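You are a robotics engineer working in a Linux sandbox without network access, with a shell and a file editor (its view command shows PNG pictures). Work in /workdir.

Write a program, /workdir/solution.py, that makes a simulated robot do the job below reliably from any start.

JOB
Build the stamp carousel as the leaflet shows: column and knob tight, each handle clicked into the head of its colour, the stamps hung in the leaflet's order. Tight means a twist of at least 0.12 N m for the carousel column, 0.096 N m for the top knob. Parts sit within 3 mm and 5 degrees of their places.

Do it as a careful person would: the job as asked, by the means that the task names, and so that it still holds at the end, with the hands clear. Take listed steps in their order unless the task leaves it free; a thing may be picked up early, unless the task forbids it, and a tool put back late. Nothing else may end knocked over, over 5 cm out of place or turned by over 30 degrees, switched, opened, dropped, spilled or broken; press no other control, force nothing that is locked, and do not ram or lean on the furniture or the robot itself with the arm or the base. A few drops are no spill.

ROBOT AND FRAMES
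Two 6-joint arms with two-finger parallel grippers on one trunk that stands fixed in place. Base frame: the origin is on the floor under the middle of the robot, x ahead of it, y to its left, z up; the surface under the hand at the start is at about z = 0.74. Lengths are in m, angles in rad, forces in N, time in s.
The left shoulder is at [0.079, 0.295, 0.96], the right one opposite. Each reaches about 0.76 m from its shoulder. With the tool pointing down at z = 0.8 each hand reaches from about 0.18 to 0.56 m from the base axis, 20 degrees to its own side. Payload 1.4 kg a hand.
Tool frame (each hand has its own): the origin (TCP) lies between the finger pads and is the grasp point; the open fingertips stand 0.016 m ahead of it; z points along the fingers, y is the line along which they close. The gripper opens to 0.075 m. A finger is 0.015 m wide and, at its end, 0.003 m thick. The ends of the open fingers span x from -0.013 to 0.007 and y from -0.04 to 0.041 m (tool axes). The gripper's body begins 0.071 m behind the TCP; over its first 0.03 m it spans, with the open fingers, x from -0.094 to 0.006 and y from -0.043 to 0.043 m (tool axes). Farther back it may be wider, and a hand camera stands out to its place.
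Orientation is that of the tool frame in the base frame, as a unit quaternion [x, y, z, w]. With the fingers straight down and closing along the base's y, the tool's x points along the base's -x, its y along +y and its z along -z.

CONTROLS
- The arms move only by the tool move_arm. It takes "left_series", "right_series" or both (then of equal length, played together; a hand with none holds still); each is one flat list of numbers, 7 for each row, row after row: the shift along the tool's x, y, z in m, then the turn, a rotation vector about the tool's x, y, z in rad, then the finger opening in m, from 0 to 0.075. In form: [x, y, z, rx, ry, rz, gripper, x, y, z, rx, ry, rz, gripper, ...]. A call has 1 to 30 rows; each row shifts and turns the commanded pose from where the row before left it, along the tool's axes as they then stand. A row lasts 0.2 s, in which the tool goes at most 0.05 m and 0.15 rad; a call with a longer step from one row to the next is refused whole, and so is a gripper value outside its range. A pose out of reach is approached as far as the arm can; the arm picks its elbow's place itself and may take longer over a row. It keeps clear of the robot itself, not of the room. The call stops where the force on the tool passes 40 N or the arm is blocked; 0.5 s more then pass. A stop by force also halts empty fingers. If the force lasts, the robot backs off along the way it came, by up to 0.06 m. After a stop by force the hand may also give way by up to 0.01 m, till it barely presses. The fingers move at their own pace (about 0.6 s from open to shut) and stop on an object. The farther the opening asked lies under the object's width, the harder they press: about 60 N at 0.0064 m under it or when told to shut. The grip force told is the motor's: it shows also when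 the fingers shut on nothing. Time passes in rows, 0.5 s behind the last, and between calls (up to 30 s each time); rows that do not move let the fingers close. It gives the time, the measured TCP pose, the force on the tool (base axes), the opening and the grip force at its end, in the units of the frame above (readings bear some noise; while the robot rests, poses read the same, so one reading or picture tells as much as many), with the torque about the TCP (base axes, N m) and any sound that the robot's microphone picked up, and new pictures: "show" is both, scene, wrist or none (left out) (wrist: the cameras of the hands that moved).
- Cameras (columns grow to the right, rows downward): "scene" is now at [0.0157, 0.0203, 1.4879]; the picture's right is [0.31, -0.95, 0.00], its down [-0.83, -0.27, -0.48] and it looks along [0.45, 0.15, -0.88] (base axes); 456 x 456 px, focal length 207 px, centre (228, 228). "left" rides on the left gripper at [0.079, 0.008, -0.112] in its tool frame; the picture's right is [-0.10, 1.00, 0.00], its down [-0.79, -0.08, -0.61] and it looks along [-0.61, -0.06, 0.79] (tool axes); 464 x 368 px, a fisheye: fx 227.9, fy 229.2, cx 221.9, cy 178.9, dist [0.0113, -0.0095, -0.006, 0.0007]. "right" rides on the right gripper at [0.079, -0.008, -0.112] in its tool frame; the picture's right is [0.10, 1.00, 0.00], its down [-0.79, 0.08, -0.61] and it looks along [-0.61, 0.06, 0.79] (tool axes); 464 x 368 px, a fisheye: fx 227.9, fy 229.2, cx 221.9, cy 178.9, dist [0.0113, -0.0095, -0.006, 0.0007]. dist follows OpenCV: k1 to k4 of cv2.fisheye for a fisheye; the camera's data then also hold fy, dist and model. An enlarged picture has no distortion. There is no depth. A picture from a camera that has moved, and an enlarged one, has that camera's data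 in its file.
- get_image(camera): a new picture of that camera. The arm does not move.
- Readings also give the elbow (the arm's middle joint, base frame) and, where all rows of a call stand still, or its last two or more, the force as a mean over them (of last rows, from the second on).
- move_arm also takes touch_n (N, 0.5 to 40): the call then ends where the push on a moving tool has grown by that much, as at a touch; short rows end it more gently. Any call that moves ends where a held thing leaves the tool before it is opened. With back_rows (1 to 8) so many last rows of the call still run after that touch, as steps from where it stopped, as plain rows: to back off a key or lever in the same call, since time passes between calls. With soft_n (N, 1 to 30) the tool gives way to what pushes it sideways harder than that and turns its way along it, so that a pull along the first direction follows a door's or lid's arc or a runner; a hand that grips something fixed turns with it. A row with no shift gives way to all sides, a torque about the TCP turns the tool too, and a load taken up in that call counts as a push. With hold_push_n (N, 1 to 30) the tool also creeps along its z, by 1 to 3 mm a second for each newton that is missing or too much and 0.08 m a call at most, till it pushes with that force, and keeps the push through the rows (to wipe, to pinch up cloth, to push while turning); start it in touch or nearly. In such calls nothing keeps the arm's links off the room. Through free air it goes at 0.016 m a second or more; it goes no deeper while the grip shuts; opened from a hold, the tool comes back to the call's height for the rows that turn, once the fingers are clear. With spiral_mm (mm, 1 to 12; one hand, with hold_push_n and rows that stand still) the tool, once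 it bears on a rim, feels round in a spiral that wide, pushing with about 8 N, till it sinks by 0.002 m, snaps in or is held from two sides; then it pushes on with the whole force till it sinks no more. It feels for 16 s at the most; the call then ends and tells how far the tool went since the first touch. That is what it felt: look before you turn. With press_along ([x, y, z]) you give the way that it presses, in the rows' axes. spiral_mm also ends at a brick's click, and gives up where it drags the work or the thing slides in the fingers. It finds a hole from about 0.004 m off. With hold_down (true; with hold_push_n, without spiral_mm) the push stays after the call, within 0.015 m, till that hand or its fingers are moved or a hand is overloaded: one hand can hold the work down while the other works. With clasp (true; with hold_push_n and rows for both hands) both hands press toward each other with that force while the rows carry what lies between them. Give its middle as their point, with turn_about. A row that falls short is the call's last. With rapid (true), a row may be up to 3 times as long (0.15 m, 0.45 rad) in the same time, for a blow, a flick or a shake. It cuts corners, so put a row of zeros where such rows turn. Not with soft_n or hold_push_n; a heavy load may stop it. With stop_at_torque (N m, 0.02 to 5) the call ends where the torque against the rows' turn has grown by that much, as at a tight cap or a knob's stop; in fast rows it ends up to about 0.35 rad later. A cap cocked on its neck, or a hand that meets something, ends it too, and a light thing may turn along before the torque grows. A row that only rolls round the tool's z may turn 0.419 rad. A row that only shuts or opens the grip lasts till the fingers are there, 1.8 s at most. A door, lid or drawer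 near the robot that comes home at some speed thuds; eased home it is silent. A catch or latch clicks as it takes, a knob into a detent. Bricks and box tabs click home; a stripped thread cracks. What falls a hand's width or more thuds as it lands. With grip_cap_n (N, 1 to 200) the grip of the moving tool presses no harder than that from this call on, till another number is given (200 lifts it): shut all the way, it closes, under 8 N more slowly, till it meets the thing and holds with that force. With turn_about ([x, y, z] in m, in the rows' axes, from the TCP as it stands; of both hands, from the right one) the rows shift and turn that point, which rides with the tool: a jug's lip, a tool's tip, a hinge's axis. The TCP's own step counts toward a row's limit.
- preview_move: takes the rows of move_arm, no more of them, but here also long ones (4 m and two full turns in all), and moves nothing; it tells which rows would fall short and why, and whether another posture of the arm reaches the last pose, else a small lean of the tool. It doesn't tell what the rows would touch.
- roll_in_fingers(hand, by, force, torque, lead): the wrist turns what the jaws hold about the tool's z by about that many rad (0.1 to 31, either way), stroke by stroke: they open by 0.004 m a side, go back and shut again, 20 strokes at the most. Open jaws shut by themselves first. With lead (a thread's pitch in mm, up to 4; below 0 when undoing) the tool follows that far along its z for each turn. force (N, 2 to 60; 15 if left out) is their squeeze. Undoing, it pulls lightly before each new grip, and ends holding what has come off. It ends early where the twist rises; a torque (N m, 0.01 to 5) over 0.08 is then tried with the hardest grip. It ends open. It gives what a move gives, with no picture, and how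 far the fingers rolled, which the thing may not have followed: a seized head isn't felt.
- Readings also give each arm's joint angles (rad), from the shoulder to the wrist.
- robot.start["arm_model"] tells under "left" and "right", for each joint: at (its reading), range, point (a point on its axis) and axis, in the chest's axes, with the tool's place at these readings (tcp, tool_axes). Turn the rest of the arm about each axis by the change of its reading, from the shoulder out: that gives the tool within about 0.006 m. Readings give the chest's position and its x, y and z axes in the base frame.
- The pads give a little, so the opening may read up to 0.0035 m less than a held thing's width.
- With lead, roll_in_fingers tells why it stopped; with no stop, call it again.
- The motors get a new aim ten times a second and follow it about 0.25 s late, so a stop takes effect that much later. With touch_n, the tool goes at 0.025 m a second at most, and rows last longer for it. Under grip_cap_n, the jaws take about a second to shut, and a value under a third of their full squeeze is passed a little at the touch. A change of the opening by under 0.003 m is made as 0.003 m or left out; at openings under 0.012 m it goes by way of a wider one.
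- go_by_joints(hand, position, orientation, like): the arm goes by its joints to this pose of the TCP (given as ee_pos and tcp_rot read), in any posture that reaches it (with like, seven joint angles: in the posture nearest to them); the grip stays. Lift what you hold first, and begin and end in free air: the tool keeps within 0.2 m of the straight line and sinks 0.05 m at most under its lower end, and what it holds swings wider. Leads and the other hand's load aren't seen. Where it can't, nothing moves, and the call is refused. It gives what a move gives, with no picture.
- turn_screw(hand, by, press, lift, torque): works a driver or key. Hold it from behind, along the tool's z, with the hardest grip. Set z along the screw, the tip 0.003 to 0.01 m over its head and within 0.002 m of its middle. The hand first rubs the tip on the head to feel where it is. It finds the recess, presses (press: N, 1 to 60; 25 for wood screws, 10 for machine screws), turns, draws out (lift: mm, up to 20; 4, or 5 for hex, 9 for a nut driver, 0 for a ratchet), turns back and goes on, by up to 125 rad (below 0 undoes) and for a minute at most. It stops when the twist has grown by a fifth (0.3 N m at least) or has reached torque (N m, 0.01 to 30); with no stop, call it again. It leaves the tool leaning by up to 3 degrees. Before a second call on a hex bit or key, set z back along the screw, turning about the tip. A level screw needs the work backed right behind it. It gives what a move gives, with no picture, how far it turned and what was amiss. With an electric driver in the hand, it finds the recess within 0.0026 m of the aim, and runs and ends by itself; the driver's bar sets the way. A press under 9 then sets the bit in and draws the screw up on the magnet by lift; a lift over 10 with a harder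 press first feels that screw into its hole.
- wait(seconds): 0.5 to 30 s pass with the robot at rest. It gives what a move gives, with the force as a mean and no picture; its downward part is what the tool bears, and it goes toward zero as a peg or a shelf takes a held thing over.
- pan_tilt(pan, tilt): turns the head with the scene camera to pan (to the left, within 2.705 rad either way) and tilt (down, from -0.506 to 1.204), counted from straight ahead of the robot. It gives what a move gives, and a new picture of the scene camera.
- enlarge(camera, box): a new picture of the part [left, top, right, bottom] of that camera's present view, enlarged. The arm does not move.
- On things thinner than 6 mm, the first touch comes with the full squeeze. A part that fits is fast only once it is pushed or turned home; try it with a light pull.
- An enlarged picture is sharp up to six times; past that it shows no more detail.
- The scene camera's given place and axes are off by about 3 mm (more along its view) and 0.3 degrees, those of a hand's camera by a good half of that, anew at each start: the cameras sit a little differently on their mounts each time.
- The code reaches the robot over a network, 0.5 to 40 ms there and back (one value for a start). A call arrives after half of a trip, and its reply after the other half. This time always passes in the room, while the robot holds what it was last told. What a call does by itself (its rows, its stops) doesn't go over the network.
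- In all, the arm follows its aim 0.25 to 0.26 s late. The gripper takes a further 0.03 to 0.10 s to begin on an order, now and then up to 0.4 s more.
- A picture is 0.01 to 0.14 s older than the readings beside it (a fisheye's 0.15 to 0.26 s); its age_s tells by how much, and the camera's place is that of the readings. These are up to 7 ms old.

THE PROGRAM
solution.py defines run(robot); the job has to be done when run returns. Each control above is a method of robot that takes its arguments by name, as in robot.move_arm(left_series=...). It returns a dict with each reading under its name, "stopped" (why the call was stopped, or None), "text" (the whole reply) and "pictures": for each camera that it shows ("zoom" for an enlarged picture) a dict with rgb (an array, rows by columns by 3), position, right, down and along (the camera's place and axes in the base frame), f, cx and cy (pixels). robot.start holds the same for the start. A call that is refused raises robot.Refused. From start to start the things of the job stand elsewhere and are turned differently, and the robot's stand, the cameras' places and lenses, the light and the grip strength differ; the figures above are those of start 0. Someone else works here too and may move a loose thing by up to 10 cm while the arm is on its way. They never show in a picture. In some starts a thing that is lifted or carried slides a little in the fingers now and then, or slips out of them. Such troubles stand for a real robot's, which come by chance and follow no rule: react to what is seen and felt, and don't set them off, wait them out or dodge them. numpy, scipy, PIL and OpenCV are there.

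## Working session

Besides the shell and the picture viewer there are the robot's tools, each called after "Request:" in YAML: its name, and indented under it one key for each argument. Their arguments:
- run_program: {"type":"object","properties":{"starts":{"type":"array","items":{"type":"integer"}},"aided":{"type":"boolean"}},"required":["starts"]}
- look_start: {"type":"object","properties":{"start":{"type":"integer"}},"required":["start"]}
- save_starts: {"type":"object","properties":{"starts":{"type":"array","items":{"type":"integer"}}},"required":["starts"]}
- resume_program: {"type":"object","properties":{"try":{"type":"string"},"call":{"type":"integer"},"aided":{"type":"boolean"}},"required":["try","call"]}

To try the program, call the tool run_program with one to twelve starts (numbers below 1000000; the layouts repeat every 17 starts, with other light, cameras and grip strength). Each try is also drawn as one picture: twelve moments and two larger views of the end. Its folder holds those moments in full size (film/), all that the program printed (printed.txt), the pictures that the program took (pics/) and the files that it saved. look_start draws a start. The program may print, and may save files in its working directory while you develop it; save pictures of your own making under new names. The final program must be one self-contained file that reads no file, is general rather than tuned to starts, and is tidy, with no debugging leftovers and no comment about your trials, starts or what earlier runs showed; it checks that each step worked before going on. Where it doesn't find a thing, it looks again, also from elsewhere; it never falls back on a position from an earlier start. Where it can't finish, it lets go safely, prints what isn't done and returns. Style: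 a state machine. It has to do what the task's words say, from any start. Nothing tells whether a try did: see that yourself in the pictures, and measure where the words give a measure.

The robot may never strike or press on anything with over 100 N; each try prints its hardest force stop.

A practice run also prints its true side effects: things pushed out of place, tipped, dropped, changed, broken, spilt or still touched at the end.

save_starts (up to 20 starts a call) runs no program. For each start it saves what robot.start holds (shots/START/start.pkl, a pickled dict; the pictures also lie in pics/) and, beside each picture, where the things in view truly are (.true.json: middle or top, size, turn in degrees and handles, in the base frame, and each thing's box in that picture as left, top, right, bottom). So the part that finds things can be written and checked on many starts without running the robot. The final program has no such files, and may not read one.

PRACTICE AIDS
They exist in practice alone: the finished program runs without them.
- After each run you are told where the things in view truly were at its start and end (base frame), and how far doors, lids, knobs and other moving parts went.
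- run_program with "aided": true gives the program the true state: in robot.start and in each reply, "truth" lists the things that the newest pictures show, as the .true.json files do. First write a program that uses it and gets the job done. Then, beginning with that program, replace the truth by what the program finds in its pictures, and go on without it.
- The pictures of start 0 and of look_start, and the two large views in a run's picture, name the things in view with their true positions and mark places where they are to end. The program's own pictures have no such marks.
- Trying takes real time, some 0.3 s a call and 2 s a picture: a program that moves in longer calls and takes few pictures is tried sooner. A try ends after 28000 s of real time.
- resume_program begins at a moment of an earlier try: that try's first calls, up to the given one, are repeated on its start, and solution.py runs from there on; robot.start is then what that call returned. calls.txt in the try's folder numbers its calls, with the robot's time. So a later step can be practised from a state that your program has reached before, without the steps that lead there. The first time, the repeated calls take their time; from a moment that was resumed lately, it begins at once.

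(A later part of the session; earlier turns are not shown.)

Request:
run_program:
  starts: [136,137,138,139,140,141,142,143,144,148,149,150]
  aided: false

```text
start 136: the program ran to its end; ended at 1922 s after 1033 calls; force stops 0; side effects: none; picture: runs/071_start136/film.png
truly, at the start (base frame, m): carousel foot middle [0.418, 0.264, 0.757], turned -169.0 degrees; stamp wheel middle [0.442, 0.45, 0.752], turned -17.0 degrees; brass collar middle [0.395, 0.112, 0.745], turned -8.0 degrees; stamp head middle [0.341, 0.029, 0.752], turned -74.0 degrees; stamp head middle [0.315, 0.183, 0.752], turned 6.0 degrees; stamp head middle [0.288, 0.089, 0.752], turned 155.0 degrees; stamp head middle [0.631, -0.178, 0.752], turned -127.0 degrees; stamp head middle [0.644, -0.008, 0.752], turned -115.0 degrees; stamp head middle [0.336, -0.175, 0.752], turned 66.0 degrees; carousel column middle [0.5, 0.063, 0.751], turned 134.0 degrees; top knob middle [0.551, 0.052, 0.754], turned 13.0 degrees; stamp handle middle [0.468, 0.13, 0.752], turned 138.0 degrees; stamp handle middle [0.3, -0.073, 0.752], turned 83.0 degrees; stamp handle middle [0.544, 0.262, 0.752], turned -136.0 degrees; stamp handle middle [0.374, -0.074, 0.752], turned 45.0 degrees; stamp handle middle [0.542, 0.159, 0.752], turned -82.0 degrees
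truly, at the end (base frame, m): carousel foot middle [0.351, 0.331, 0.757], turned -171.0 degrees; stamp wheel middle [0.351, 0.33, 0.869], turned -35.0 degrees; brass collar middle [0.351, 0.33, 0.887], turned 27.0 degrees; stamp head middle [0.298, 0.306, 0.819], turned -34.0 degrees; stamp head middle [0.346, 0.273, 0.819], turned -112.0 degrees; stamp head middle [0.397, 0.297, 0.819], turned 117.0 degrees; top knob middle [0.351, 0.331, 0.907], turned 126.0 degrees; stamp handle middle [0.403, 0.355, 0.853], turned 121.0 degrees; stamp handle middle [0.356, 0.388, 0.853], turned -11.0 degrees; stamp handle middle [0.303, 0.364, 0.853], turned 105.0 degrees; stamp handle middle [0.298, 0.306, 0.853], turned -112.0 degrees; stamp handle middle [0.346, 0.273, 0.853], turned -111.0 degrees; stamp handle middle [0.397, 0.297, 0.853], turned -54.0 degrees; care tray middle [0.41, 0.72, 0.755], turned -90.0 degrees
The stamp carousel is built.

start 137: the program ran to its end; ended at 2147 s after 1159 calls; force stops 0; side effects: none; picture: runs/071_start137/film.png
truly, at the start (base frame, m): carousel foot middle [0.51, -0.04, 0.757], turned 93.0 degrees; stamp wheel middle [0.518, 0.316, 0.752], turned 177.0 degrees; brass collar middle [0.428, 0.088, 0.745], turned 137.0 degrees; stamp head middle [0.318, -0.199, 0.752], turned 176.0 degrees; stamp head middle [0.393, -0.025, 0.752], turned -3.0 degrees; stamp head middle [0.417, -0.193, 0.752], turned -134.0 degrees; stamp head middle [0.358, -0.126, 0.752], turned -45.0 degrees; stamp head middle [0.413, -0.122, 0.752], turned 12.0 degrees; stamp head middle [0.428, -0.358, 0.752], turned 51.0 degrees; carousel column middle [0.355, 0.236, 0.751], turned -179.0 degrees; top knob middle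 [0.452, 0.186, 0.754], turned -18.0 degrees; stamp handle middle [0.357, -0.284, 0.752], turned -165.0 degrees; stamp handle middle [0.599, 0.133, 0.752], turned -155.0 degrees; stamp handle middle [0.515, 0.109, 0.752], turned -27.0 degrees; stamp handle middle [0.725, -0.24, 0.752], turned 107.0 degrees; stamp handle middle [0.547, -0.315, 0.752], turned -177.0 degrees
truly, at the end (base frame, m): carousel foot middle [0.378, 0.247, 0.757], turned 60.0 degrees; stamp wheel middle [0.377, 0.247, 0.869], turned 159.0 degrees; brass collar middle [0.377, 0.247, 0.887], turned -148.0 degrees; stamp head middle [0.332, 0.21, 0.819], turned 82.0 degrees; stamp head middle [0.385, 0.19, 0.819], turned 104.0 degrees; top knob middle [0.378, 0.247, 0.907], turned 139.0 degrees; stamp handle middle [0.431, 0.226, 0.853], turned 164.0 degrees; stamp handle middle [0.422, 0.284, 0.853], turned -11.0 degrees; stamp handle middle [0.369, 0.304, 0.853], turned 114.0 degrees; stamp handle middle [0.322, 0.267, 0.853], turned 150.0 degrees; stamp handle middle [0.332, 0.21, 0.853], turned 154.0 degrees; stamp handle middle [0.385, 0.19, 0.853], turned 101.0 degrees; care tray middle [0.46, 0.57, 0.755], turned -90.0 degrees; handle block middle [0.55, -0.209, 0.748], turned -90.0 degrees
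The stamp carousel is built.

start 138: the program ran to its end; ended at 2079 s after 1146 calls; force stops 0; side effects: none; picture: runs/071_start138/film.png
truly, at the start (base frame, m): carousel foot middle [0.458, 0.078, 0.757], turned -3.0 degrees; stamp wheel middle [0.541, 0.35, 0.752], turned 18.0 degrees; brass collar middle [0.531, 0.2, 0.745], turned -131.0 degrees; stamp head middle [0.332, 0.068, 0.752], turned -180.0 degrees; stamp head middle [0.369, -0.306, 0.752], turned 154.0 degrees; stamp head middle [0.425, -0.206, 0.752], turned 147.0 degrees; stamp head middle [0.441, -0.298, 0.752], turned 47.0 degrees; stamp head middle [0.402, -0.15, 0.752], turned 63.0 degrees; stamp head middle [0.525, -0.02, 0.752], turned -129.0 degrees; carousel column middle [0.629, 0.118, 0.751], turned -155.0 degrees; top knob middle [0.578, 0.147, 0.754], turned -72.0 degrees; stamp handle middle [0.535, -0.306, 0.752], turned -5.0 degrees; stamp handle middle [0.438, -0.091, 0.752], turned -45.0 degrees; stamp handle middle [0.616, -0.018, 0.752], turned 52.0 degrees; stamp handle middle [0.334, 0.232, 0.752], turned 64.0 degrees; stamp handle middle [0.693, -0.263, 0.752], turned 140.0 degrees
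truly, at the end (base frame, m): carousel foot middle [0.384, 0.315, 0.757], turned -8.0 degrees; stamp wheel middle [0.384, 0.315, 0.869], turned 19.0 degrees; brass collar middle [0.384, 0.315, 0.887], turned -63.0 degrees; stamp head middle [0.33, 0.296, 0.819], turned 169.0 degrees; stamp head middle [0.372, 0.257, 0.819], turned -168.0 degrees; stamp head middle [0.427, 0.277, 0.819], turned -101.0 degrees; top knob middle [0.384, 0.315, 0.907], turned -83.0 degrees; stamp handle middle [0.44, 0.334, 0.853], turned -40.0 degrees; stamp handle middle [0.395, 0.372, 0.853], turned 157.0 degrees; stamp handle middle [0.34, 0.354, 0.853], turned -131.0 degrees; stamp handle middle [0.33, 0.296, 0.853], turned -139.0 degrees; stamp handle middle [0.372, 0.257, 0.853], turned -108.0 degrees; stamp handle middle [0.427, 0.277, 0.853], turned -153.0 degrees; care tray middle [0.46, 0.62, 0.755], turned -90.0 degrees
Setback: the hand is held off the blue handle
The stamp carousel is built.

start 139: the program ran to its end; ended at 2169 s after 1216 calls; force stops 0; side effects: none; picture: runs/071_start139/film.png
truly, at the start (base frame, m): carousel foot middle [0.56, 0.157, 0.757], turned 130.0 degrees; stamp wheel middle [0.5, 0.452, 0.752], turned -113.0 degrees; brass collar middle [0.524, 0.293, 0.745], turned 112.0 degrees; stamp head middle [0.353, 0.045, 0.752], turned 151.0 degrees; stamp head middle [0.453, -0.115, 0.752], turned 91.0 degrees; stamp head middle [0.414, -0.044, 0.752], turned 169.0 degrees; stamp head middle [0.693, -0.081, 0.752], turned 49.0 degrees; stamp head middle [0.335, -0.048, 0.752], turned 5.0 degrees; stamp head middle [0.339, -0.209, 0.752], turned 106.0 degrees; carousel column middle [0.355, 0.197, 0.751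], turned -180.0 degrees; top knob middle [0.408, 0.108, 0.754], turned 54.0 degrees; stamp handle middle [0.51, -0.184, 0.752], turned -123.0 degrees; stamp handle middle [0.438, -0.221, 0.752], turned -118.0 degrees; stamp handle middle [0.413, 0.05, 0.752], turned -73.0 degrees; stamp handle middle [0.705, -0.152, 0.752], turned 134.0 degrees; stamp handle middle [0.385, -0.125, 0.752], turned -97.0 degrees
truly, at the end (base frame, m): carousel foot middle [0.456, 0.294, 0.757], turned 121.0 degrees; stamp wheel middle [0.456, 0.294, 0.869], turned 172.0 degrees; brass collar middle [0.456, 0.294, 0.887], turned 24.0 degrees; stamp head middle [0.398, 0.302, 0.819], turned 87.0 degrees; stamp head middle [0.418, 0.248, 0.819], turned 86.0 degrees; stamp head middle [0.477, 0.239, 0.819], turned -162.0 degrees; carousel column middle [0.456, 0.294, 0.833], turned 140.0 degrees; top knob middle [0.456, 0.294, 0.907], turned -177.0 degrees; stamp handle middle [0.514, 0.284, 0.853], turned -20.0 degrees; stamp handle middle [0.492, 0.34, 0.853], turned -57.0 degrees; stamp handle middle [0.435, 0.348, 0.853], turned 154.0 degrees; stamp handle middle [0.398, 0.302, 0.853], turned -127.0 degrees; stamp handle middle [0.418, 0.248, 0.853], turned -43.0 degrees; stamp handle middle [0.477, 0.239, 0.853], turned -134.0 degrees; care tray middle [0.46, 0.72, 0.755], turned -90.0 degrees
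Setback: the wheel is not where it was
The stamp carousel is built.

start 140: the program ran to its end; ended at 343 s after 186 calls; force stops 0; side effects: none; picture: runs/071_start140/film.png
truly, at the start (base frame, m): carousel foot middle [0.387, 0.126, 0.757], turned -2.0 degrees; stamp wheel middle [0.299, 0.315, 0.752], turned 163.0 degrees; brass collar middle [0.258, 0.153, 0.745], turned 158.0 degrees; stamp head middle [0.671, -0.225, 0.752], turned 176.0 degrees; stamp head middle [0.35, -0.127, 0.752], turned 40.0 degrees; stamp head middle [0.426, -0.242, 0.752], turned 107.0 degrees; stamp head middle [0.478, 0.027, 0.752], turned -60.0 degrees; stamp head middle [0.212, 0.028, 0.752], turned -135.0 degrees; stamp head middle [0.274, -0.081, 0.752], turned 103.0 degrees; carousel column middle [0.453, 0.272, 0.751], turned -21.0 degrees; top knob middle [0.244, 0.1, 0.754], turned -51.0 degrees; stamp handle middle [0.275, 0.003, 0.752], turned -171.0 degrees; stamp handle middle [0.268, -0.212, 0.752], turned -129.0 degrees; stamp handle middle [0.332, 0.025, 0.752], turned 174.0 degrees; stamp handle middle [0.397, 0.025, 0.752], turned 149.0 degrees; stamp handle middle [0.493, -0.248, 0.752], turned -80.0 degrees
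truly, at the end (base frame, m): carousel foot middle [0.387, 0.126, 0.757], turned -2.0 degrees; stamp wheel middle [0.299, 0.315, 0.752], turned 163.0 degrees; brass collar middle [0.258, 0.153, 0.745], turned 158.0 degrees; stamp head middle [0.671, -0.225, 0.752], turned 176.0 degrees; stamp head middle [0.35, -0.127, 0.752], turned 40.0 degrees; stamp head middle [0.426, -0.242, 0.752], turned 107.0 degrees; stamp head middle [0.478, 0.027, 0.752], turned -60.0 degrees; stamp head middle [0.212, 0.028, 0.752], turned -135.0 degrees; stamp head middle [0.274, -0.081, 0.752], turned 103.0 degrees; carousel column middle [0.453, 0.272, 0.751], turned -21.0 degrees; top knob middle [0.244, 0.1, 0.754], turned -51.0 degrees; stamp handle middle [0.275, 0.003, 0.752], turned -171.0 degrees; stamp handle middle [0.268, -0.212, 0.752], turned -129.0 degrees; stamp handle middle [0.332, 0.025, 0.752], turned 174.0 degrees; stamp handle middle [0.397, 0.025, 0.752], turned 149.0 degrees; stamp handle middle [0.493, -0.248, 0.752], turned -80.0 degrees
Setback: 'NoneType' object is not subscriptable
Setback: 'NoneType' object is not subscriptable
Setback: 'NoneType' object is not subscriptable
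Setback: 'NoneType' object is not subscriptable
Setback: 'NoneType' object is not subscriptable
Setback: 'NoneType' object is not subscriptable
Setback: 'NoneType' object is not subscriptable
Not done: column, wheel, collar, knob, red stamp, orange stamp, yellow stamp, green stamp, blue stamp, purple stamp

start 141: the program ran to its end; ended at 2109 s after 1112 calls; force stops 0; side effects: none; picture: runs/071_start141/film.png
truly, at the start (base frame, m): carousel foot middle [0.43, 0.06, 0.757], turned -90.0 degrees; stamp wheel middle [0.499, 0.358, 0.752], turned 92.0 degrees; brass collar middle [0.489, -0.031, 0.745], turned 43.0 degrees; stamp head middle [0.275, -0.259, 0.752], turned 141.0 degrees; stamp head middle [0.398, -0.137, 0.752], turned 76.0 degrees; stamp head middle [0.341, 0.028, 0.752], turned -116.0 degrees; stamp head middle [0.394, -0.283, 0.752], turned 13.0 degrees; stamp head middle [0.399, -0.048, 0.752], turned 156.0 degrees; stamp head middle [0.34, -0.17, 0.752], turned -71.0 degrees; carousel column middle [0.34, 0.243, 0.751], turned -170.0 degrees; top knob middle [0.535, 0.038, 0.754], turned 142.0 degrees; stamp handle middle [0.273, 0.115, 0.752], turned 165.0 degrees; stamp handle middle [0.55, 0.181, 0.752], turned -38.0 degrees; stamp handle middle [0.471, 0.206, 0.752], turned -86.0 degrees; stamp handle middle [0.55, -0.039, 0.752], turned 176.0 degrees; stamp handle middle [0.702, -0.242, 0.752], turned 119.0 degrees
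truly, at the end (base frame, m): carousel foot middle [0.352, 0.298, 0.757], turned -101.0 degrees; stamp wheel middle [0.352, 0.298, 0.869], turned 147.0 degrees; brass collar middle [0.352, 0.297, 0.887], turned 79.0 degrees; stamp head middle [0.301, 0.272, 0.819], turned 79.0 degrees; stamp head middle [0.4, 0.266, 0.819], turned -14.0 degrees; top knob middle [0.352, 0.298, 0.907], turned -112.0 degrees; stamp handle middle [0.405, 0.324, 0.853], turned 106.0 degrees; stamp handle middle [0.356, 0.355, 0.853], turned -100.0 degrees; stamp handle middle [0.304, 0.33, 0.853], turned -109.0 degrees; stamp handle middle [0.301, 0.272, 0.853], turned -27.0 degrees; stamp handle middle [0.348, 0.24, 0.853], turned 86.0 degrees; stamp handle middle [0.4, 0.266, 0.853], turned 158.0 degrees; care tray middle [0.41, 0.62, 0.755], turned -90.0 degrees; handle block middle [0.5, -0.16, 0.748], turned -90.0 degrees
Setback: the green head is not where it was
The stamp carousel is built.

start 142: the program ran to its end; ended at 2208 s after 1195 calls; force stops 0; side effects: none; picture: runs/071_start142/film.png
truly, at the start (base frame, m): carousel foot middle [0.527, 0.201, 0.757], turned -79.0 degrees; stamp wheel middle [0.398, 0.403, 0.752], turned -144.0 degrees; brass collar middle [0.469, 0.018, 0.745], turned 163.0 degrees; stamp head middle [0.318, -0.091, 0.752], turned 168.0 degrees; stamp head middle [0.369, -0.183, 0.752], turned -163.0 degrees; stamp head middle [0.412, 0.251, 0.752], turned 98.0 degrees; stamp head middle [0.614, -0.188, 0.752], turned 108.0 degrees; stamp head middle [0.375, -0.068, 0.752], turned 123.0 degrees; stamp head middle [0.445, 0.076, 0.752], turned 151.0 degrees; carousel column middle [0.323, 0.113, 0.751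], turned -176.0 degrees; top knob middle [0.549, 0.367, 0.754], turned 134.0 degrees; stamp handle middle [0.444, -0.157, 0.752], turned -13.0 degrees; stamp handle middle [0.524, -0.187, 0.752], turned 47.0 degrees; stamp handle middle [0.592, 0.025, 0.778], turned -90.0 degrees; stamp handle middle [0.319, -0.005, 0.752], turned 124.0 degrees; stamp handle middle [0.708, -0.103, 0.752], turned -102.0 degrees
truly, at the end (base frame, m): carousel foot middle [0.394, 0.245, 0.757], turned -80.0 degrees; stamp wheel middle [0.394, 0.245, 0.869], turned -163.0 degrees; brass collar middle [0.394, 0.245, 0.887], turned -157.0 degrees; stamp head middle [0.436, 0.205, 0.819], turned 166.0 degrees; top knob middle [0.394, 0.245, 0.907], turned 131.0 degrees; stamp handle middle [0.449, 0.261, 0.853], turned -42.0 degrees; stamp handle middle [0.407, 0.302, 0.853], turned -68.0 degrees; stamp handle middle [0.351, 0.284, 0.853], turned -102.0 degrees; stamp handle middle [0.338, 0.229, 0.853], turned -152.0 degrees; stamp handle middle [0.38, 0.189, 0.853], turned 50.0 degrees; stamp handle middle [0.436, 0.205, 0.853], turned -125.0 degrees; care tray middle [0.46, 0.72, 0.755], turned -90.0 degrees
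Setback: the column does not go onto the foot
The stamp carousel is built.

start 143: the program ran to its end; ended at 2075 s after 1107 calls; force stops 0; side effects: none; picture: runs/071_start143/film.png
truly, at the start (base frame, m): carousel foot middle [0.478, 0.188, 0.757], turned -87.0 degrees; stamp wheel middle [0.453, 0.444, 0.752], turned -84.0 degrees; brass collar middle [0.515, 0.08, 0.745], turned 138.0 degrees; stamp head middle [0.381, 0.165, 0.752], turned 2.0 degrees; stamp head middle [0.405, -0.105, 0.752], turned -45.0 degrees; stamp head middle [0.607, 0.151, 0.752], turned 61.0 degrees; stamp head middle [0.435, -0.18, 0.752], turned -169.0 degrees; stamp head middle [0.389, 0.068, 0.752], turned 139.0 degrees; carousel column middle [0.343, 0.352, 0.751], turned -20.0 degrees; top knob middle [0.327, 0.401, 0.754], turned -102.0 degrees; stamp handle middle [0.433, -0.026, 0.752], turned -56.0 degrees; stamp handle middle [0.344, -0.042, 0.752], turned -151.0 degrees; stamp handle middle [0.583, 0.067, 0.752], turned 170.0 degrees; stamp handle middle [0.545, 0.297, 0.752], turned 132.0 degrees; stamp handle middle [0.37, -0.174, 0.752], turned 46.0 degrees; stamp handle middle [0.681, -0.109, 0.752], turned 17.0 degrees
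truly, at the end (base frame, m): carousel foot middle [0.419, 0.263, 0.757], turned -91.0 degrees; stamp wheel middle [0.419, 0.262, 0.869], turned -117.0 degrees; brass collar middle [0.419, 0.262, 0.887], turned 171.0 degrees; stamp head middle [0.361, 0.26, 0.819], turned -93.0 degrees; stamp head middle [0.392, 0.21, 0.819], turned -49.0 degrees; stamp head middle [0.451, 0.214, 0.819], turned 151.0 degrees; top knob middle [0.419, 0.263, 0.907], turned -43.0 degrees; stamp handle middle [0.477, 0.266, 0.853], turned -86.0 degrees; stamp handle middle [0.446, 0.314, 0.853], turned -115.0 degrees; stamp handle middle [0.387, 0.313, 0.853], turned 175.0 degrees; stamp handle middle [0.361, 0.26, 0.853], turned 173.0 degrees; stamp handle middle [0.392, 0.21, 0.853], turned 132.0 degrees; stamp handle middle [0.451, 0.214, 0.853], turned -41.0 degrees; care tray middle [0.46, 0.72, 0.755], turned -90.0 degrees
The stamp carousel is built.

start 144: the program ran to its end; ended at 2190 s after 1142 calls; force stops 0; side effects: none; picture: runs/071_start144/film.png
truly, at the start (base frame, m): carousel foot middle [0.496, 0.145, 0.757], turned 86.0 degrees; stamp wheel middle [0.439, 0.347, 0.752], turned 61.0 degrees; brass collar middle [0.313, 0.012, 0.745], turned -18.0 degrees; stamp head middle [0.463, 0.017, 0.752], turned -175.0 degrees; stamp head middle [0.312, 0.2, 0.752], turned 164.0 degrees; stamp head middle [0.333, -0.178, 0.752], turned -82.0 degrees; stamp head middle [0.71, -0.163, 0.752], turned -47.0 degrees; stamp head middle [0.651, -0.225, 0.752], turned 119.0 degrees; stamp head middle [0.285, -0.047, 0.752], turned 137.0 degrees; carousel column middle [0.519, 0.023, 0.751], turned -46.0 degrees; top knob middle [0.377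, 0.19, 0.754], turned 101.0 degrees; stamp handle middle [0.374, 0.081, 0.752], turned -115.0 degrees; stamp handle middle [0.399, -0.111, 0.752], turned -105.0 degrees; stamp handle middle [0.397, -0.236, 0.752], turned -153.0 degrees; stamp handle middle [0.263, 0.125, 0.752], turned 50.0 degrees; stamp handle middle [0.401, -0.008, 0.752], turned 58.0 degrees
truly, at the end (base frame, m): carousel foot middle [0.409, 0.196, 0.757], turned 84.0 degrees; stamp wheel middle [0.409, 0.196, 0.869], turned 33.0 degrees; brass collar middle [0.409, 0.196, 0.887], turned 95.0 degrees; stamp head middle [0.36, 0.163, 0.819], turned 164.0 degrees; stamp head middle [0.412, 0.138, 0.819], turned 138.0 degrees; top knob middle [0.409, 0.196, 0.907], turned -167.0 degrees; stamp handle middle [0.462, 0.17, 0.853], turned -154.0 degrees; stamp handle middle [0.458, 0.228, 0.853], turned -119.0 degrees; stamp handle middle [0.405, 0.254, 0.853], turned 54.0 degrees; stamp handle middle [0.357, 0.222, 0.853], turned -122.0 degrees; stamp handle middle [0.36, 0.163, 0.853], turned -171.0 degrees; stamp handle middle [0.412, 0.138, 0.853], turned -67.0 degrees; care tray middle [0.41, 0.67, 0.755], turned -90.0 degrees
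Setback: the right arm stopped: stopped in row 6 (right hand): the held thing left the tool; the commanded pose is now the measured one
The stamp carousel is built.

start 148: the program ran to its end; ended at 2274 s after 1242 calls; force stops 0; side effects: none; picture: runs/071_start148/film.png
truly, at the start (base frame, m): carousel foot middle [0.43, 0.11, 0.757], turned -90.0 degrees; stamp wheel middle [0.389, 0.388, 0.752], turned 26.0 degrees; brass collar middle [0.384, 0.201, 0.745], turned 13.0 degrees; stamp head middle [0.349, -0.075, 0.752], turned -8.0 degrees; stamp head middle [0.322, -0.026, 0.752], turned -87.0 degrees; stamp head middle [0.334, -0.153, 0.752], turned -174.0 degrees; stamp head middle [0.402, -0.151, 0.752], turned 65.0 degrees; stamp head middle [0.399, -0.24, 0.752], turned 133.0 degrees; stamp head middle [0.613, -0.116, 0.752], turned -11.0 degrees; carousel column middle [0.511, 0.204, 0.751], turned -105.0 degrees; top knob middle [0.294, 0.242, 0.754], turned -58.0 degrees; stamp handle middle [0.571, 0.183, 0.752], turned -180.0 degrees; stamp handle middle [0.469, -0.235, 0.752], turned 30.0 degrees; stamp handle middle [0.578, 0.1, 0.752], turned -111.0 degrees; stamp handle middle [0.461, 0.025, 0.752], turned 9.0 degrees; stamp handle middle [0.311, -0.23, 0.752], turned -70.0 degrees
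truly, at the end (base frame, m): carousel foot middle [0.361, 0.236, 0.757], turned -94.0 degrees; stamp wheel middle [0.36, 0.236, 0.869], turned 29.0 degrees; brass collar middle [0.361, 0.236, 0.887], turned 72.0 degrees; stamp head middle [0.309, 0.208, 0.819], turned -129.0 degrees; stamp head middle [0.359, 0.177, 0.819], turned 15.0 degrees; top knob middle [0.361, 0.236, 0.907], turned -39.0 degrees; stamp handle middle [0.41, 0.207, 0.853], turned 43.0 degrees; stamp handle middle [0.411, 0.264, 0.853], turned 170.0 degrees; stamp handle middle [0.361, 0.295, 0.853], turned -130.0 degrees; stamp handle middle [0.311, 0.265, 0.853], turned -117.0 degrees; stamp handle middle [0.309, 0.208, 0.853], turned -129.0 degrees; stamp handle middle [0.359, 0.177, 0.853], turned -97.0 degrees; care tray middle [0.41, 0.67, 0.755], turned -90.0 degrees
Setback: the left arm stopped: stopped in row 8 (left hand): the held thing left the tool; the commanded pose is now the measured one
Setback: the left arm stopped: stopped in row 6 (left hand): the held thing left the tool; the commanded pose is now the measured one
Setback: the left arm stopped: stopped in row 9 (left hand): the held thing left the tool; the commanded pose is now the measured one
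The stamp carousel is built.

start 149: the program ran to its end; ended at 1978 s after 1080 calls; force stops 0; side effects: none; picture: runs/071_start149/film.png
truly, at the start (base frame, m): carousel foot middle [0.487, 0.153, 0.757], turned -94.0 degrees; stamp wheel middle [0.546, 0.343, 0.752], turned -113.0 degrees; brass collar middle [0.342, 0.159, 0.745], turned 30.0 degrees; stamp head middle [0.375, -0.035, 0.752], turned 130.0 degrees; stamp head middle [0.698, -0.196, 0.752], turned -114.0 degrees; stamp head middle [0.592, 0.106, 0.752], turned -159.0 degrees; stamp head middle [0.529, 0.036, 0.752], turned -96.0 degrees; stamp head middle [0.37, 0.023, 0.752], turned -171.0 degrees; stamp head middle [0.348, -0.136, 0.752], turned -47.0 degrees; carousel column middle [0.338, 0.237, 0.749], turned 97.0 degrees; top knob middle [0.614, 0.023, 0.754], turned -52.0 degrees; stamp handle middle [0.517, -0.241, 0.752], turned -86.0 degrees; stamp handle middle [0.452, -0.049, 0.752], turned 58.0 degrees; stamp handle middle [0.452, 0.043, 0.752], turned 112.0 degrees; stamp handle middle [0.414, -0.226, 0.752], turned -149.0 degrees; stamp handle middle [0.436, -0.151, 0.752], turned 14.0 degrees
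truly, at the end (base frame, m): carousel foot middle [0.385, 0.306, 0.757], turned -101.0 degrees; stamp wheel middle [0.385, 0.305, 0.869], turned -121.0 degrees; brass collar middle [0.385, 0.305, 0.887], turned 100.0 degrees; stamp head middle [0.356, 0.255, 0.819], turned 108.0 degrees; stamp head middle [0.413, 0.255, 0.819], turned -19.0 degrees; top knob middle [0.385, 0.306, 0.907], turned 107.0 degrees; stamp handle middle [0.444, 0.305, 0.853], turned 132.0 degrees; stamp handle middle [0.415, 0.356, 0.853], turned -112.0 degrees; stamp handle middle [0.357, 0.357, 0.853], turned -97.0 degrees; stamp handle middle [0.326, 0.307, 0.853], turned -83.0 degrees; stamp handle middle [0.356, 0.255, 0.853], turned -155.0 degrees; stamp handle middle [0.413, 0.255, 0.853], turned 117.0 degrees; care tray middle [0.46, 0.67, 0.755], turned -90.0 degrees
The stamp carousel is built.

start 150: the program ran to its end; ended at 1938 s after 1045 calls; force stops 0; side effects: none; picture: runs/071_start150/film.png
truly, at the start (base frame, m): carousel foot middle [0.527, 0.073, 0.757], turned 14.0 degrees; stamp wheel middle [0.439, 0.349, 0.752], turned 172.0 degrees; brass collar middle [0.546, 0.215, 0.745], turned -139.0 degrees; stamp head middle [0.397, 0.026, 0.752], turned 113.0 degrees; stamp head middle [0.389, -0.075, 0.752], turned 126.0 degrees; stamp head middle [0.411, -0.226, 0.752], turned 105.0 degrees; stamp head middle [0.715, -0.217, 0.752], turned -167.0 degrees; stamp head middle [0.31, -0.091, 0.752], turned -16.0 degrees; stamp head middle [0.415, -0.163, 0.752], turned -5.0 degrees; carousel column middle [0.398, 0.174, 0.751], turned 174.0 degrees; top knob middle [0.292, 0.089, 0.754], turned 142.0 degrees; stamp handle middle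 [0.337, 0.021, 0.752], turned 152.0 degrees; stamp handle middle [0.254, -0.178, 0.747], turned -148.0 degrees; stamp handle middle [0.475, -0.312, 0.752], turned -136.0 degrees; stamp handle middle [0.361, -0.171, 0.752], turned -89.0 degrees; stamp handle middle [0.63, -0.27, 0.752], turned 3.0 degrees
truly, at the end (base frame, m): carousel foot middle [0.413, 0.194, 0.757], turned 4.0 degrees; stamp wheel middle [0.412, 0.194, 0.869], turned 142.0 degrees; stamp head middle [0.367, 0.23, 0.819], turned -162.0 degrees; stamp head middle [0.358, 0.172, 0.819], turned 48.0 degrees; stamp head middle [0.405, 0.136, 0.819], turned -21.0 degrees; carousel column middle [0.413, 0.194, 0.833], turned -30.0 degrees; top knob middle [0.413, 0.194, 0.907], turned -106.0 degrees; stamp handle middle [0.459, 0.158, 0.853], turned 180.0 degrees; stamp handle middle [0.466, 0.215, 0.853], turned -158.0 degrees; stamp handle middle [0.421, 0.25, 0.853], turned -174.0 degrees; stamp handle middle [0.367, 0.23, 0.853], turned 157.0 degrees; stamp handle middle [0.358, 0.172, 0.853], turned 130.0 degrees; stamp handle middle [0.405, 0.136, 0.853], turned 128.0 degrees; care tray middle [0.41, 0.62, 0.755], turned -90.0 degrees; handle block middle [0.5, -0.16, 0.748], turned -90.0 degrees
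Setback: the orange handle has slid in the fingers
The stamp carousel is built.
```

```bash
cd /workdir; ls runs/071_start140 runs/071_start140/pics | head -60; head -60 runs/071_start140/calls.txt | cut -c1-200
```

```text
runs/071_start140:
calls.txt
film
film.png
pics
printed.txt
solution.py

runs/071_start140/pics:
000_left.json
000_left.png
000_right.json
000_right.png
000_scene.json
000_scene.png
008_scene.json
008_scene.png
009_zoom.json
009_zoom.png
010_zoom.json
010_zoom.png
011_zoom.json
011_zoom.png
012_zoom.json
012_zoom.png
013_zoom.json
013_zoom.png
014_zoom.json
014_zoom.png
015_zoom.json
015_zoom.png
016_zoom.json
016_zoom.png
017_zoom.json
017_zoom.png
020_right.json
020_right.png
023_right.json
023_right.png
026_right.json
026_right.png
029_right.json
029_right.png
032_right.json
032_right.png
035_right.json
035_right.png
040_left.json
040_left.png
043_left.json
043_left.png
046_left.json
046_left.png
049_left.json
049_left.png
052_left.json
052_left.png
056_scene.json
056_scene.png
057_zoom.json
1 0.8 s go_by_joints
2 1.5 s go_by_joints
3 5.0 s move_arm
4 5.7 s go_by_joints
5 9.1 s move_arm
6 9.8 s go_by_joints
7 10.9 s pan_tilt
8 10.9 s enlarge
9 11.0 s enlarge
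10 11.0 s enlarge
11 11.0 s enlarge
12 11.0 s enlarge
13 11.1 s enlarge
14 11.1 s enlarge
15 11.1 s enlarge
16 11.2 s enlarge
17 38.7 s move_arm
18 39.4 s move_arm
19 44.3 s move_arm
20 45.0 s move_arm
21 53.1 s move_arm
22 53.9 s move_arm
23 59.7 s move_arm
24 60.4 s move_arm
25 65.8 s move_arm
26 66.5 s move_arm
27 71.6 s move_arm
28 72.4 s move_arm
29 79.2 s move_arm
30 79.9 s go_by_joints
31 82.9 s move_arm
32 83.6 s move_arm
33 88.1 s move_arm
34 88.9 s move_arm
35 96.7 s move_arm
36 97.4 s move_arm
37 103.5 s move_arm
38 104.2 s move_arm
39 109.7 s move_arm
40 110.4 s move_arm
41 117.3 s move_arm
42 118.0 s go_by_joints
43 119.1 s pan_tilt
44 119.1 s enlarge
45 119.1 s enlarge
46 119.1 s enlarge
47 119.2 s enlarge
48 119.2 s enlarge
49 119.2 s enlarge
50 119.2 s enlarge
51 119.3 s enlarge
52 129.8 s move_arm
53 130.5 s move_arm
54 130.8 s enlarge
55 136.8 s move_arm
56 137.5 s move_arm
57 137.8 s enlarge
58 137.8 s enlarge
59 146.6 s move_arm
60 147.3 s go_by_joints
```

```bash
cd /workdir && cat dev/src/50_job.py
```

```text
# ---------------------------------------------------------------- the job

State = Enum('State', 'LOOK CALIBRATE CHOOSE CLEAR_SITE SLIDE_FOOT MOUNT TIGHTEN JOIN PRESS HANG RECOVER END')

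# For the parts of the stand, in the leaflet's order: what each goes onto, the heights on that at which it is clear,
# meets it and is home, and the leans with which it may be held.
MOUNTS = {'column': ('foot', 0.042, 0.0343, 0.022, [0]), 'wheel': ('column', 0.149, 0.13, 0.095, range(-30, 41, 10)),
          'collar': ('column', 0.149, 0.13, 0.119, range(-20, 41, 10)), 'knob': ('column', 0.15, 0.142, 0.13, [0])}

# For the threaded parts: the height at which the thread takes, its pitch and its turns, and the squeeze at which
# the fingers slip a good way over the torque asked for.
THREADS = {'column': (0.027, 0.00125, 4, 50), 'knob': (0.1383, 0.001, 6, 16)}
PROOF_TORQUE = 0.18

# How high over the table the hand must be able to turn, to screw the knob on.
KNOB_GRIP = 0.188

JOIN_LEANS, HANG_LEANS = np.radians([50, 52.5, 55, 57.5, 60]), np.radians(range(-40, 51, 10))
PRESS_LEANS, PRESS_FORCES, FIRM_PUSH = np.radians(range(-30, 41, 10)), (8, 14, 19, 24, 28, 32), 24


class Job(Hands):
    """The state machine. Each state does one step, checks it and gives the next state; a setback leads to RECOVER."""

    MOST_STEPS, MOST_SETBACKS = 400, 7

    def __init__(self, robot):
        super().__init__(robot)
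        self.state, self.left, self.part, self.colour = State.LOOK, self.arms[0], None, None
        self.site, self.tight, self.first_slot = None, set(), None
        self.moves, self.reseats, self.setbacks = Counter(), Counter(), Counter()

    def run(self):
        for _ in range(self.MOST_STEPS):
            if self.state is not State.END:
                self.state = self.step()
        self.let_go()
        print('Not done: ' + ', '.join(self.undone()) if self.undone() else 'The stamp carousel is built.')

    def step(self):
        try:
            return getattr(self, 'on_' + self.state.name.lower())()
        except Exception as trouble:
            print('Setback:', trouble)
            self.setbacks[self.undone()[0] if self.undone() else None] += 1
            return State.RECOVER if max(self.setbacks.values()) < self.MOST_SETBACKS + 4 else State.END

    def undone(self):
        """The names of the parts that are not in their places yet, in the leaflet's order."""
        names = [*MOUNTS, *(colour + ' stamp' for colour in ORDER)]
        return [name for name in names if name not in self.room.parts or not self.room[name].built
                or name in THREADS and name not in self.tight or self.ill_seated(self.room[name])]

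    def ill_seated(self, part):
        if part.shape is not STAMP or self.reseats[part] > 1:
            return False
        return apart(STAMP, part.T, hanging(self.room['wheel'], self.first_slot + ORDER.index(part.colour))) > 0.0023

    def let_go(self):
        """Leave the hands empty and clear of the work, as far as that can be."""
        with suppress(Setback, self.robot.Refused):
            if self.held:
                self.put_by_feel()
            self.use(None)

    # choosing places

    def site_costs(self, P):
        """How much trouble it is to build at each point."""
        room, foot = self.room, self.room['foot'].place
        out = flat(P - SHOULDER['left'])
        cost = 4 * norm(flat(P - foot)) + 8 * np.maximum(0.26 - P[:, 1], 0) + 40 * np.maximum(np.abs(norm(out) - 0.335) - 0.035, 0)
        for part in room.loose():
            if part.shape is not WHEEL:
                way = np.min([norm(flat(P + t * (foot - P) - end)) for t in np.linspace(0, 1, 9) for end in carry(part.T, part.shape.ends)], 0)
                near = np.minimum(norm(flat(P - part.place)), norm(flat(P + 0.06 * unit(out) - part.place)))
                cost += np.maximum(way < 0.08, (part.shape is not COLUMN) * np.clip((0.16 - near) / 0.04, 0, 1))
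        heavy = [room['wheel'].item, room['block'].item]
        on_way = np.min([room.space(flat(P + t * (foot - P)), heavy, [0.002]) for t in np.linspace(0, 1, 9)], 0)
        over = pose(tool_axes(np.arctan2(out[:, 1], out[:, 0])), P + (TABLE + KNOB_GRIP) * UP)
        spare = np.nan_to_num(self.left.room_to_move(self.left.joints_for(over, -1.0)).min(1), nan=-1.0)
        lacks = [min(0.066, room.space(flat(foot), heavy, [0.002]) - 0.001) - on_way,
                 0.13 - room.space(P, [room['leaflet'].item, *room.fences]),
                 min(0.06, room.inland(foot)) - room.inland(P), 0.1 * (0.12 - spare)]
        return cost + sum((lack > 0) * (5 + 300 * lack) for lack in lacks)

    def ghost(self):
        return CAROUSEL, pose(p=self.site + TABLE * UP)

    def allowed(self, P, clear=0.14):
        """Whether parts may be put at these points: off the foot's way, and neither under nor behind the carousel."""
        if self.site is None:
            return np.ones(len(P), bool)
        return ((beside(P, self.room['foot'].place, self.site) > 0.1) & (norm(P - self.site) > clear)
                & ((beside(P, self.site, 1.25 * self.site) > 0.1) | (clear < 0.14)))

    def in_the_way(self):
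        """The loose parts that lie on the foot's way, or that could hardly be taken once the carousel stands."""
        room, found = self.room, []
        sliding = norm(flat(room['foot'].place - self.site)) > 0.012
        for part in room.loose():
            distance = norm(flat(part.place - self.site))
            if part.shape is WHEEL or distance > 0.3 and not sliding:
                continue
            if sliding and beside(carry(part.T, part.shape.skin), room['foot'].place, self.site).min() < 0.067:
                found.append(part)
            elif part.shape is not COLUMN and distance < 0.25 and self.moves[part] < 2:
                with room.fenced(self.ghost()):
                    grasps = room.grasps(self.arms, part, part.T, LEANS[::2])
                if distance < 0.11 or not grasps or grasps[0][0] < -1.6:
                    found.append(part)
        return found

    def plan_shift(self, part, picks, places, least=-np.inf):
        """The best pair of a rated grasp and a rated place for a part, after its merit."""
        best = least, None, None
        for value, T in places if picks else ():
            if value + (picks[0][0] - 0.4) / 2 > best[0]:
                merit, grasp = self.room.match(picks, part, T, 2 * (best[0] - value))
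                if grasp:
                    best = value + merit / 2, grasp, T
        return best

    def shift(self, part, grasp, T):
        self.moves[part] += 1
        self.pick(part, grasp)
        self.put(T)

    def improve(self, part, worth, least):
        """Move a part to, or toward, a place where its worth is more than least; tells whether it did."""
        room, tilt = self.room, part.shape.tilts[0]
        picks = room.picks(self.arms, part)
        places = room.places(part, tilt, worth, lambda P: self.allowed(P, 0.1 if part.shape is COLUMN else 0.14))
        best = self.plan_shift(part, picks, places, least)
        if best[0] < -4.5 and places and places[0][0] > best[0] + 2:
            puts = best_first([entry for _, T in places[:3] for entry in room.grasps(self.arms, part, T)])
            for tilt in {0.0, part.shape.tilts[-1]} & set(part.shape.tilts):
                rest = part.shape.resting(tilt, 0)
                usable = best_first(sorted(puts, key=lambda entry: -entry[0] - entry[1].ease(rest))[:12])
                stops = room.places(part, tilt, lambda: room.match(usable, part, part.T)[0] / 2 + places[0][0] - 1, self.allowed)
                best = max(best, self.plan_shift(part, picks, stops, best[0]), key=lambda entry: entry[0])
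        if best[1]:
            self.shift(part, *best[1:])
        return bool(best[1])

    def ready(self, part, puts):
        """The best of these rated grasps with which to take a part; None if it was moved to a better place instead."""
        if not puts:
            raise Setback('no way to put the %s in its place' % part.name)
        merit, grasp = self.room.match(puts, part, part.T)
        least = merit + 0.3 + self.moves[part] / 2
        if least < puts[0][0] - 1.0 and self.improve(part, lambda: self.room.match(puts[:8], part, part.T)[0], least):
            return None
        if grasp is None:
            raise Setback('no way to take the %s' % part.name)
        return grasp

    def hangs(self, colour):
        """The slot for a stamp, and the rated grasps with which it can be hung there."""
        wheel, stamp = self.room['wheel'], self.room.parts.get(colour + ' stamp') or Part(colour, STAMP, colour)
        if self.first_slot is None:
            out = flat(wheel.place - SHOULDER['left']) @ wheel.T[:3, :3]
            self.first_slot = round(np.arctan2(out[1], out[0]) * 3 / np.pi)
        slot = self.first_slot + ORDER.index(colour)
        return slot, self.room.grasps(self.arms, stamp, hanging(wheel, slot), HANG_LEANS, way_off(wheel, slot))

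    def fits(self, head, handle):
        """The rated grasps with which a handle can be stood in its head."""
        return self.room.grasps(self.arms, handle, head.T @ pose(p=PEG_HOME * UP), JOIN_LEANS)

    def presses(self, handle, T):
        """The rated grasps with which a handle that stands at T can be pressed down."""
        return self.room.grasps(self.arms, handle, T, PRESS_LEANS, push=FIRM_PUSH)

    # the states

    def on_look(self):
        self.survey()
        if self.room.ground is None:
            if sum(part.T is None for part in self.room.parts.values()) > 4:
                raise Setback('too little of the kit is to be seen')
            self.room.stake_out()
        if not all(arm.cal.sightings for arm in self.arms):
            return State.CALIBRATE
        if self.room.missing():
            self.scout()
        return State.CHOOSE

    def on_calibrate(self):
        for arm in self.arms[::-1]:
            if not arm.cal.sightings:
                self.calibrate(arm)
            if not arm.cal.sightings:
                raise Setback('the %s hand cannot tell where it is' % arm.side)
        return State.LOOK

    def on_choose(self):
        room, undone = self.room, self.undone()
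        if not undone or self.setbacks[undone[0]] >= self.MOST_SETBACKS:
            return State.END
        name, self.colour = undone[0], undone[0].split()[0]
        needed = [part for part in room.missing() if part.name.startswith(self.colour) or part.shape in (FOOT, WHEEL, BLOCK, LEAFLET)]
        if not self.setbacks[name]:
            room.shunned = []
        if needed:
            needed[0].misses = []
            raise Setback('the %s is nowhere to be seen' % needed[0].name)
        if name == 'column' and not room[name].built:
            if self.site is None:
                P = np.vstack([flat(room['foot'].place), room.grid()])
                self.site = P[np.argmin(self.site_costs(P) + 0.3 * (np.arange(len(P)) > 0))]
            if self.in_the_way():
                return State.CLEAR_SITE
            if norm(flat(room['foot'].place - self.site)) > 0.012:
                return State.SLIDE_FOOT
        if name in room.parts:
            self.part = room[name]
            return State.HANG if name not in MOUNTS else State.TIGHTEN if self.part.built else State.MOUNT
        head, handle = room.halves(self.colour)
        return State.PRESS if apart(HANDLE, handle.T, head.T @ pose(p=PEG_HOME * UP)) < 0.009 else State.JOIN

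    def on_clear_site(self):
        room, best = self.room, (-np.inf, None)
        for part in sorted(self.in_the_way(), key=lambda part: (part.shape is COLUMN, self.moves[part])):
            picks = room.picks(self.arms, part)
            leans = JOIN_LEANS[::2] if part.shape is HANDLE else [0.0]
            later = [(0.0, Grasp(arm, part.shape, 0, lean)) for arm in self.arms[:1 + (part.shape in (HEAD, HANDLE))] for lean in leans]
            plain = [(-1.0, Grasp(arm, part.shape, 0, lean + (part.shape is HANDLE) * np.pi / 2)) for arm in self.arms for lean in (0, 0.5, -0.5)]
            with room.fenced(self.ghost()):
                places = room.places(part, part.shape.tilts[0], lambda: room.match(later + plain, part, part.T)[0], self.allowed)
            best = max(best, (*self.plan_shift(part, picks, places), part), key=lambda entry: entry[0])
            if best[0] > -2.5:
                break
        if best[1]:
            self.shift(best[3], *best[1:3])
        elif not self.improve(part, lambda: room.match(later, part, part.T)[0], -np.inf):
            raise Setback('no way to clear a place for the carousel')
        return State.LOOK

    def on_slide_foot(self):
        room, foot = self.room, self.room['foot']
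        stops = [shifted(foot.T, t * flat(self.site - foot.place)) for t in (0, 0.5, 1)]
        grasps = [Grasp(self.left, FOOT, 0, lean) for lean in np.radians(range(-20, 56, 5))]
        merits = np.array([np.min([room.rate(grasp, foot, T) for T in stops], 0) for grasp in grasps])
        if merits.max() == -np.inf:
            raise Setback('no way to slide the foot')
        k, heading = np.unravel_index(merits.argmax(), merits.shape)
        self.drag(foot, grasps[k], heading, self.site)
        return State.LOOK

    def on_mount(self):
        room, part = self.room, self.part
        base, clear, mouth, seat, leans = MOUNTS[part.name]
        base = room[base]
        grasp = self.ready(part, room.grasps([self.left], part, base.T @ pose(p=seat * UP), np.radians(leans), (clear - seat) * UP))
        if grasp is None:
            return State.LOOK
        self.pick(part, grasp)
        self.enter(base, clear, mouth, seat)
        part.built = True
        if part.name in THREADS:
            self.engage(base, *THREADS[part.name][:2])
            return State.TIGHTEN
        home = any(self.lower(base, seat - 0.001, force) < 0.0035 for force in (1, 3, 5, 8))
        if self.lower(base, seat - 0.006) < 0.0025:
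            part.built, self.aloft = False, True
            raise Setback('the %s meets no seat' % part.name)
        self.release(seated(self.arm.T @ self.hold, base.T, seat))
        if self.sight(part, [self.look()]) < 0.5 and not home:
            raise Setback('the %s is not home' % part.name)
        return State.LOOK

    def on_tighten(self):
        part, (base, _, _, seat, _) = self.part, MOUNTS[self.part.name]
        base = self.room[base]
        if self.held is not part:
            part.T = seated(part.T, base.T, seat)
            self.take(part, Grasp(self.left, part.shape, 0, 0.0))
        self.screw(base, seat, *THREADS[part.name][1:], PROOF_TORQUE)
        self.tight.add(part.name)
        self.release(seated(self.arm.T @ self.hold, base.T, seat))
        return State.LOOK

    def on_join(self):
        room = self.room
        head, handle = room.halves(self.colour)
        hangs, stamp = self.hangs(self.colour)[1][:6], Part('', STAMP, self.colour)
        picks = {(grasp.arm, grasp.grip, grasp.lean): merit for merit, grasp in room.grasps(self.arms, handle, handle.T, JOIN_LEANS)}

        def worth():
            joins = [merit + max(picks.get((grasp.arm, grasp.grip, grasp.lean), -2.2), -2.2)
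                     for merit, grasp in self.fits(head, handle)]
            merit = max(joins, default=-np.inf) + max(room.match(hangs, stamp, head.T)[0] - hangs[0][0], -2.6)
            presses = self.presses(handle, shifted(head.T, PEG_HOME * UP + 0.01 * unit(head.place)))
            return merit + min(max((press for press, grasp in presses if grasp.grip < 2), default=-np.inf) + 1.5, 0)

        if not hangs:
            raise Setback('no way to hang the %s stamp' % self.colour)
        least = worth() + 0.5 + self.moves[head] / 2 if slant(head.T) < 0.2 and head.T[2, 3] < TABLE + 0.003 else -np.inf
        if least < -3.5 and self.improve(head, worth, least):
            return State.LOOK
        grasp = self.ready(handle, self.fits(head, handle))
        if grasp is None:
            return State.LOOK
        self.pick(handle, grasp)
        for arm in self.arms:
            arm.clicked = False
        self.enter(head, PEG_CLEAR, PEG_MEETS, PEG_HOME)
        self.lower(head, PEG_HOME + 0.001, 1.0)
        self.release(head.T @ pose(p=(PEG_HOME + 0.0015) * UP))
        return State.LOOK

    def on_press(self):
        room = self.room
        head, handle = room.halves(self.colour)
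        puts = self.hangs(self.colour)[1]
        steep = [(merit, grasp) for merit, grasp in puts if grasp.grip == 0 and abs(grasp.lean) < 0.4]
        onward = room.match(steep, Part('', STAMP, self.colour), head.T, puts[0][0] - 0.9)[1] if steep else None
        grasps = self.presses(handle, handle.T)
        if not (onward or grasps):
            self.moves[head] -= 4
            if self.improve(handle, lambda: 0.0, -np.inf):
                return State.LOOK
            raise Setback('no way to press the %s home' % handle.name)
        self.take(handle, Grasp(onward.arm, HANDLE, 0, onward.lean, FIRM_PUSH) if onward else grasps[0][1])
        with suppress(Setback):
            for force in PRESS_FORCES:
                if not any(arm.clicked for arm in self.arms):
                    self.lower(head, PEG_HOME, force)
        if not any(arm.clicked for arm in self.arms) and self.setbacks[self.colour + ' stamp'] < 3:
            raise Setback('the %s did not click' % handle.name)
        self.part = self.held = room.join(self.colour)
        self.hold = self.hold @ pose(p=-PEG_HOME * UP)
        if onward:
            self.grasp = onward
            return State.HANG
        self.release(head.T)
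        return State.LOOK

    def on_hang(self):
        stamp, wheel = self.part, self.room['wheel']
        slot, puts = self.hangs(self.colour)
        if stamp.built and puts:
            self.reseats[stamp] += 1
            self.take(stamp, puts[0][1])
        else:
            grasp = self.grasp if self.held is stamp else self.ready(stamp, puts)
            if grasp is None:
                return State.LOOK
            self.pick(stamp, grasp)
            self.hang(wheel, slot)
        self.seat(wheel, slot)
        return State.LOOK

    def on_recover(self):
        if self.arm:
            self.room.shunned += [] if self.has_lost() else [self.arm.T]
            self.get_clear(self.allowed)
        if not self.room['column'].built:
            self.site = None
        return State.LOOK


def run(robot):
    Job(robot).run()
```

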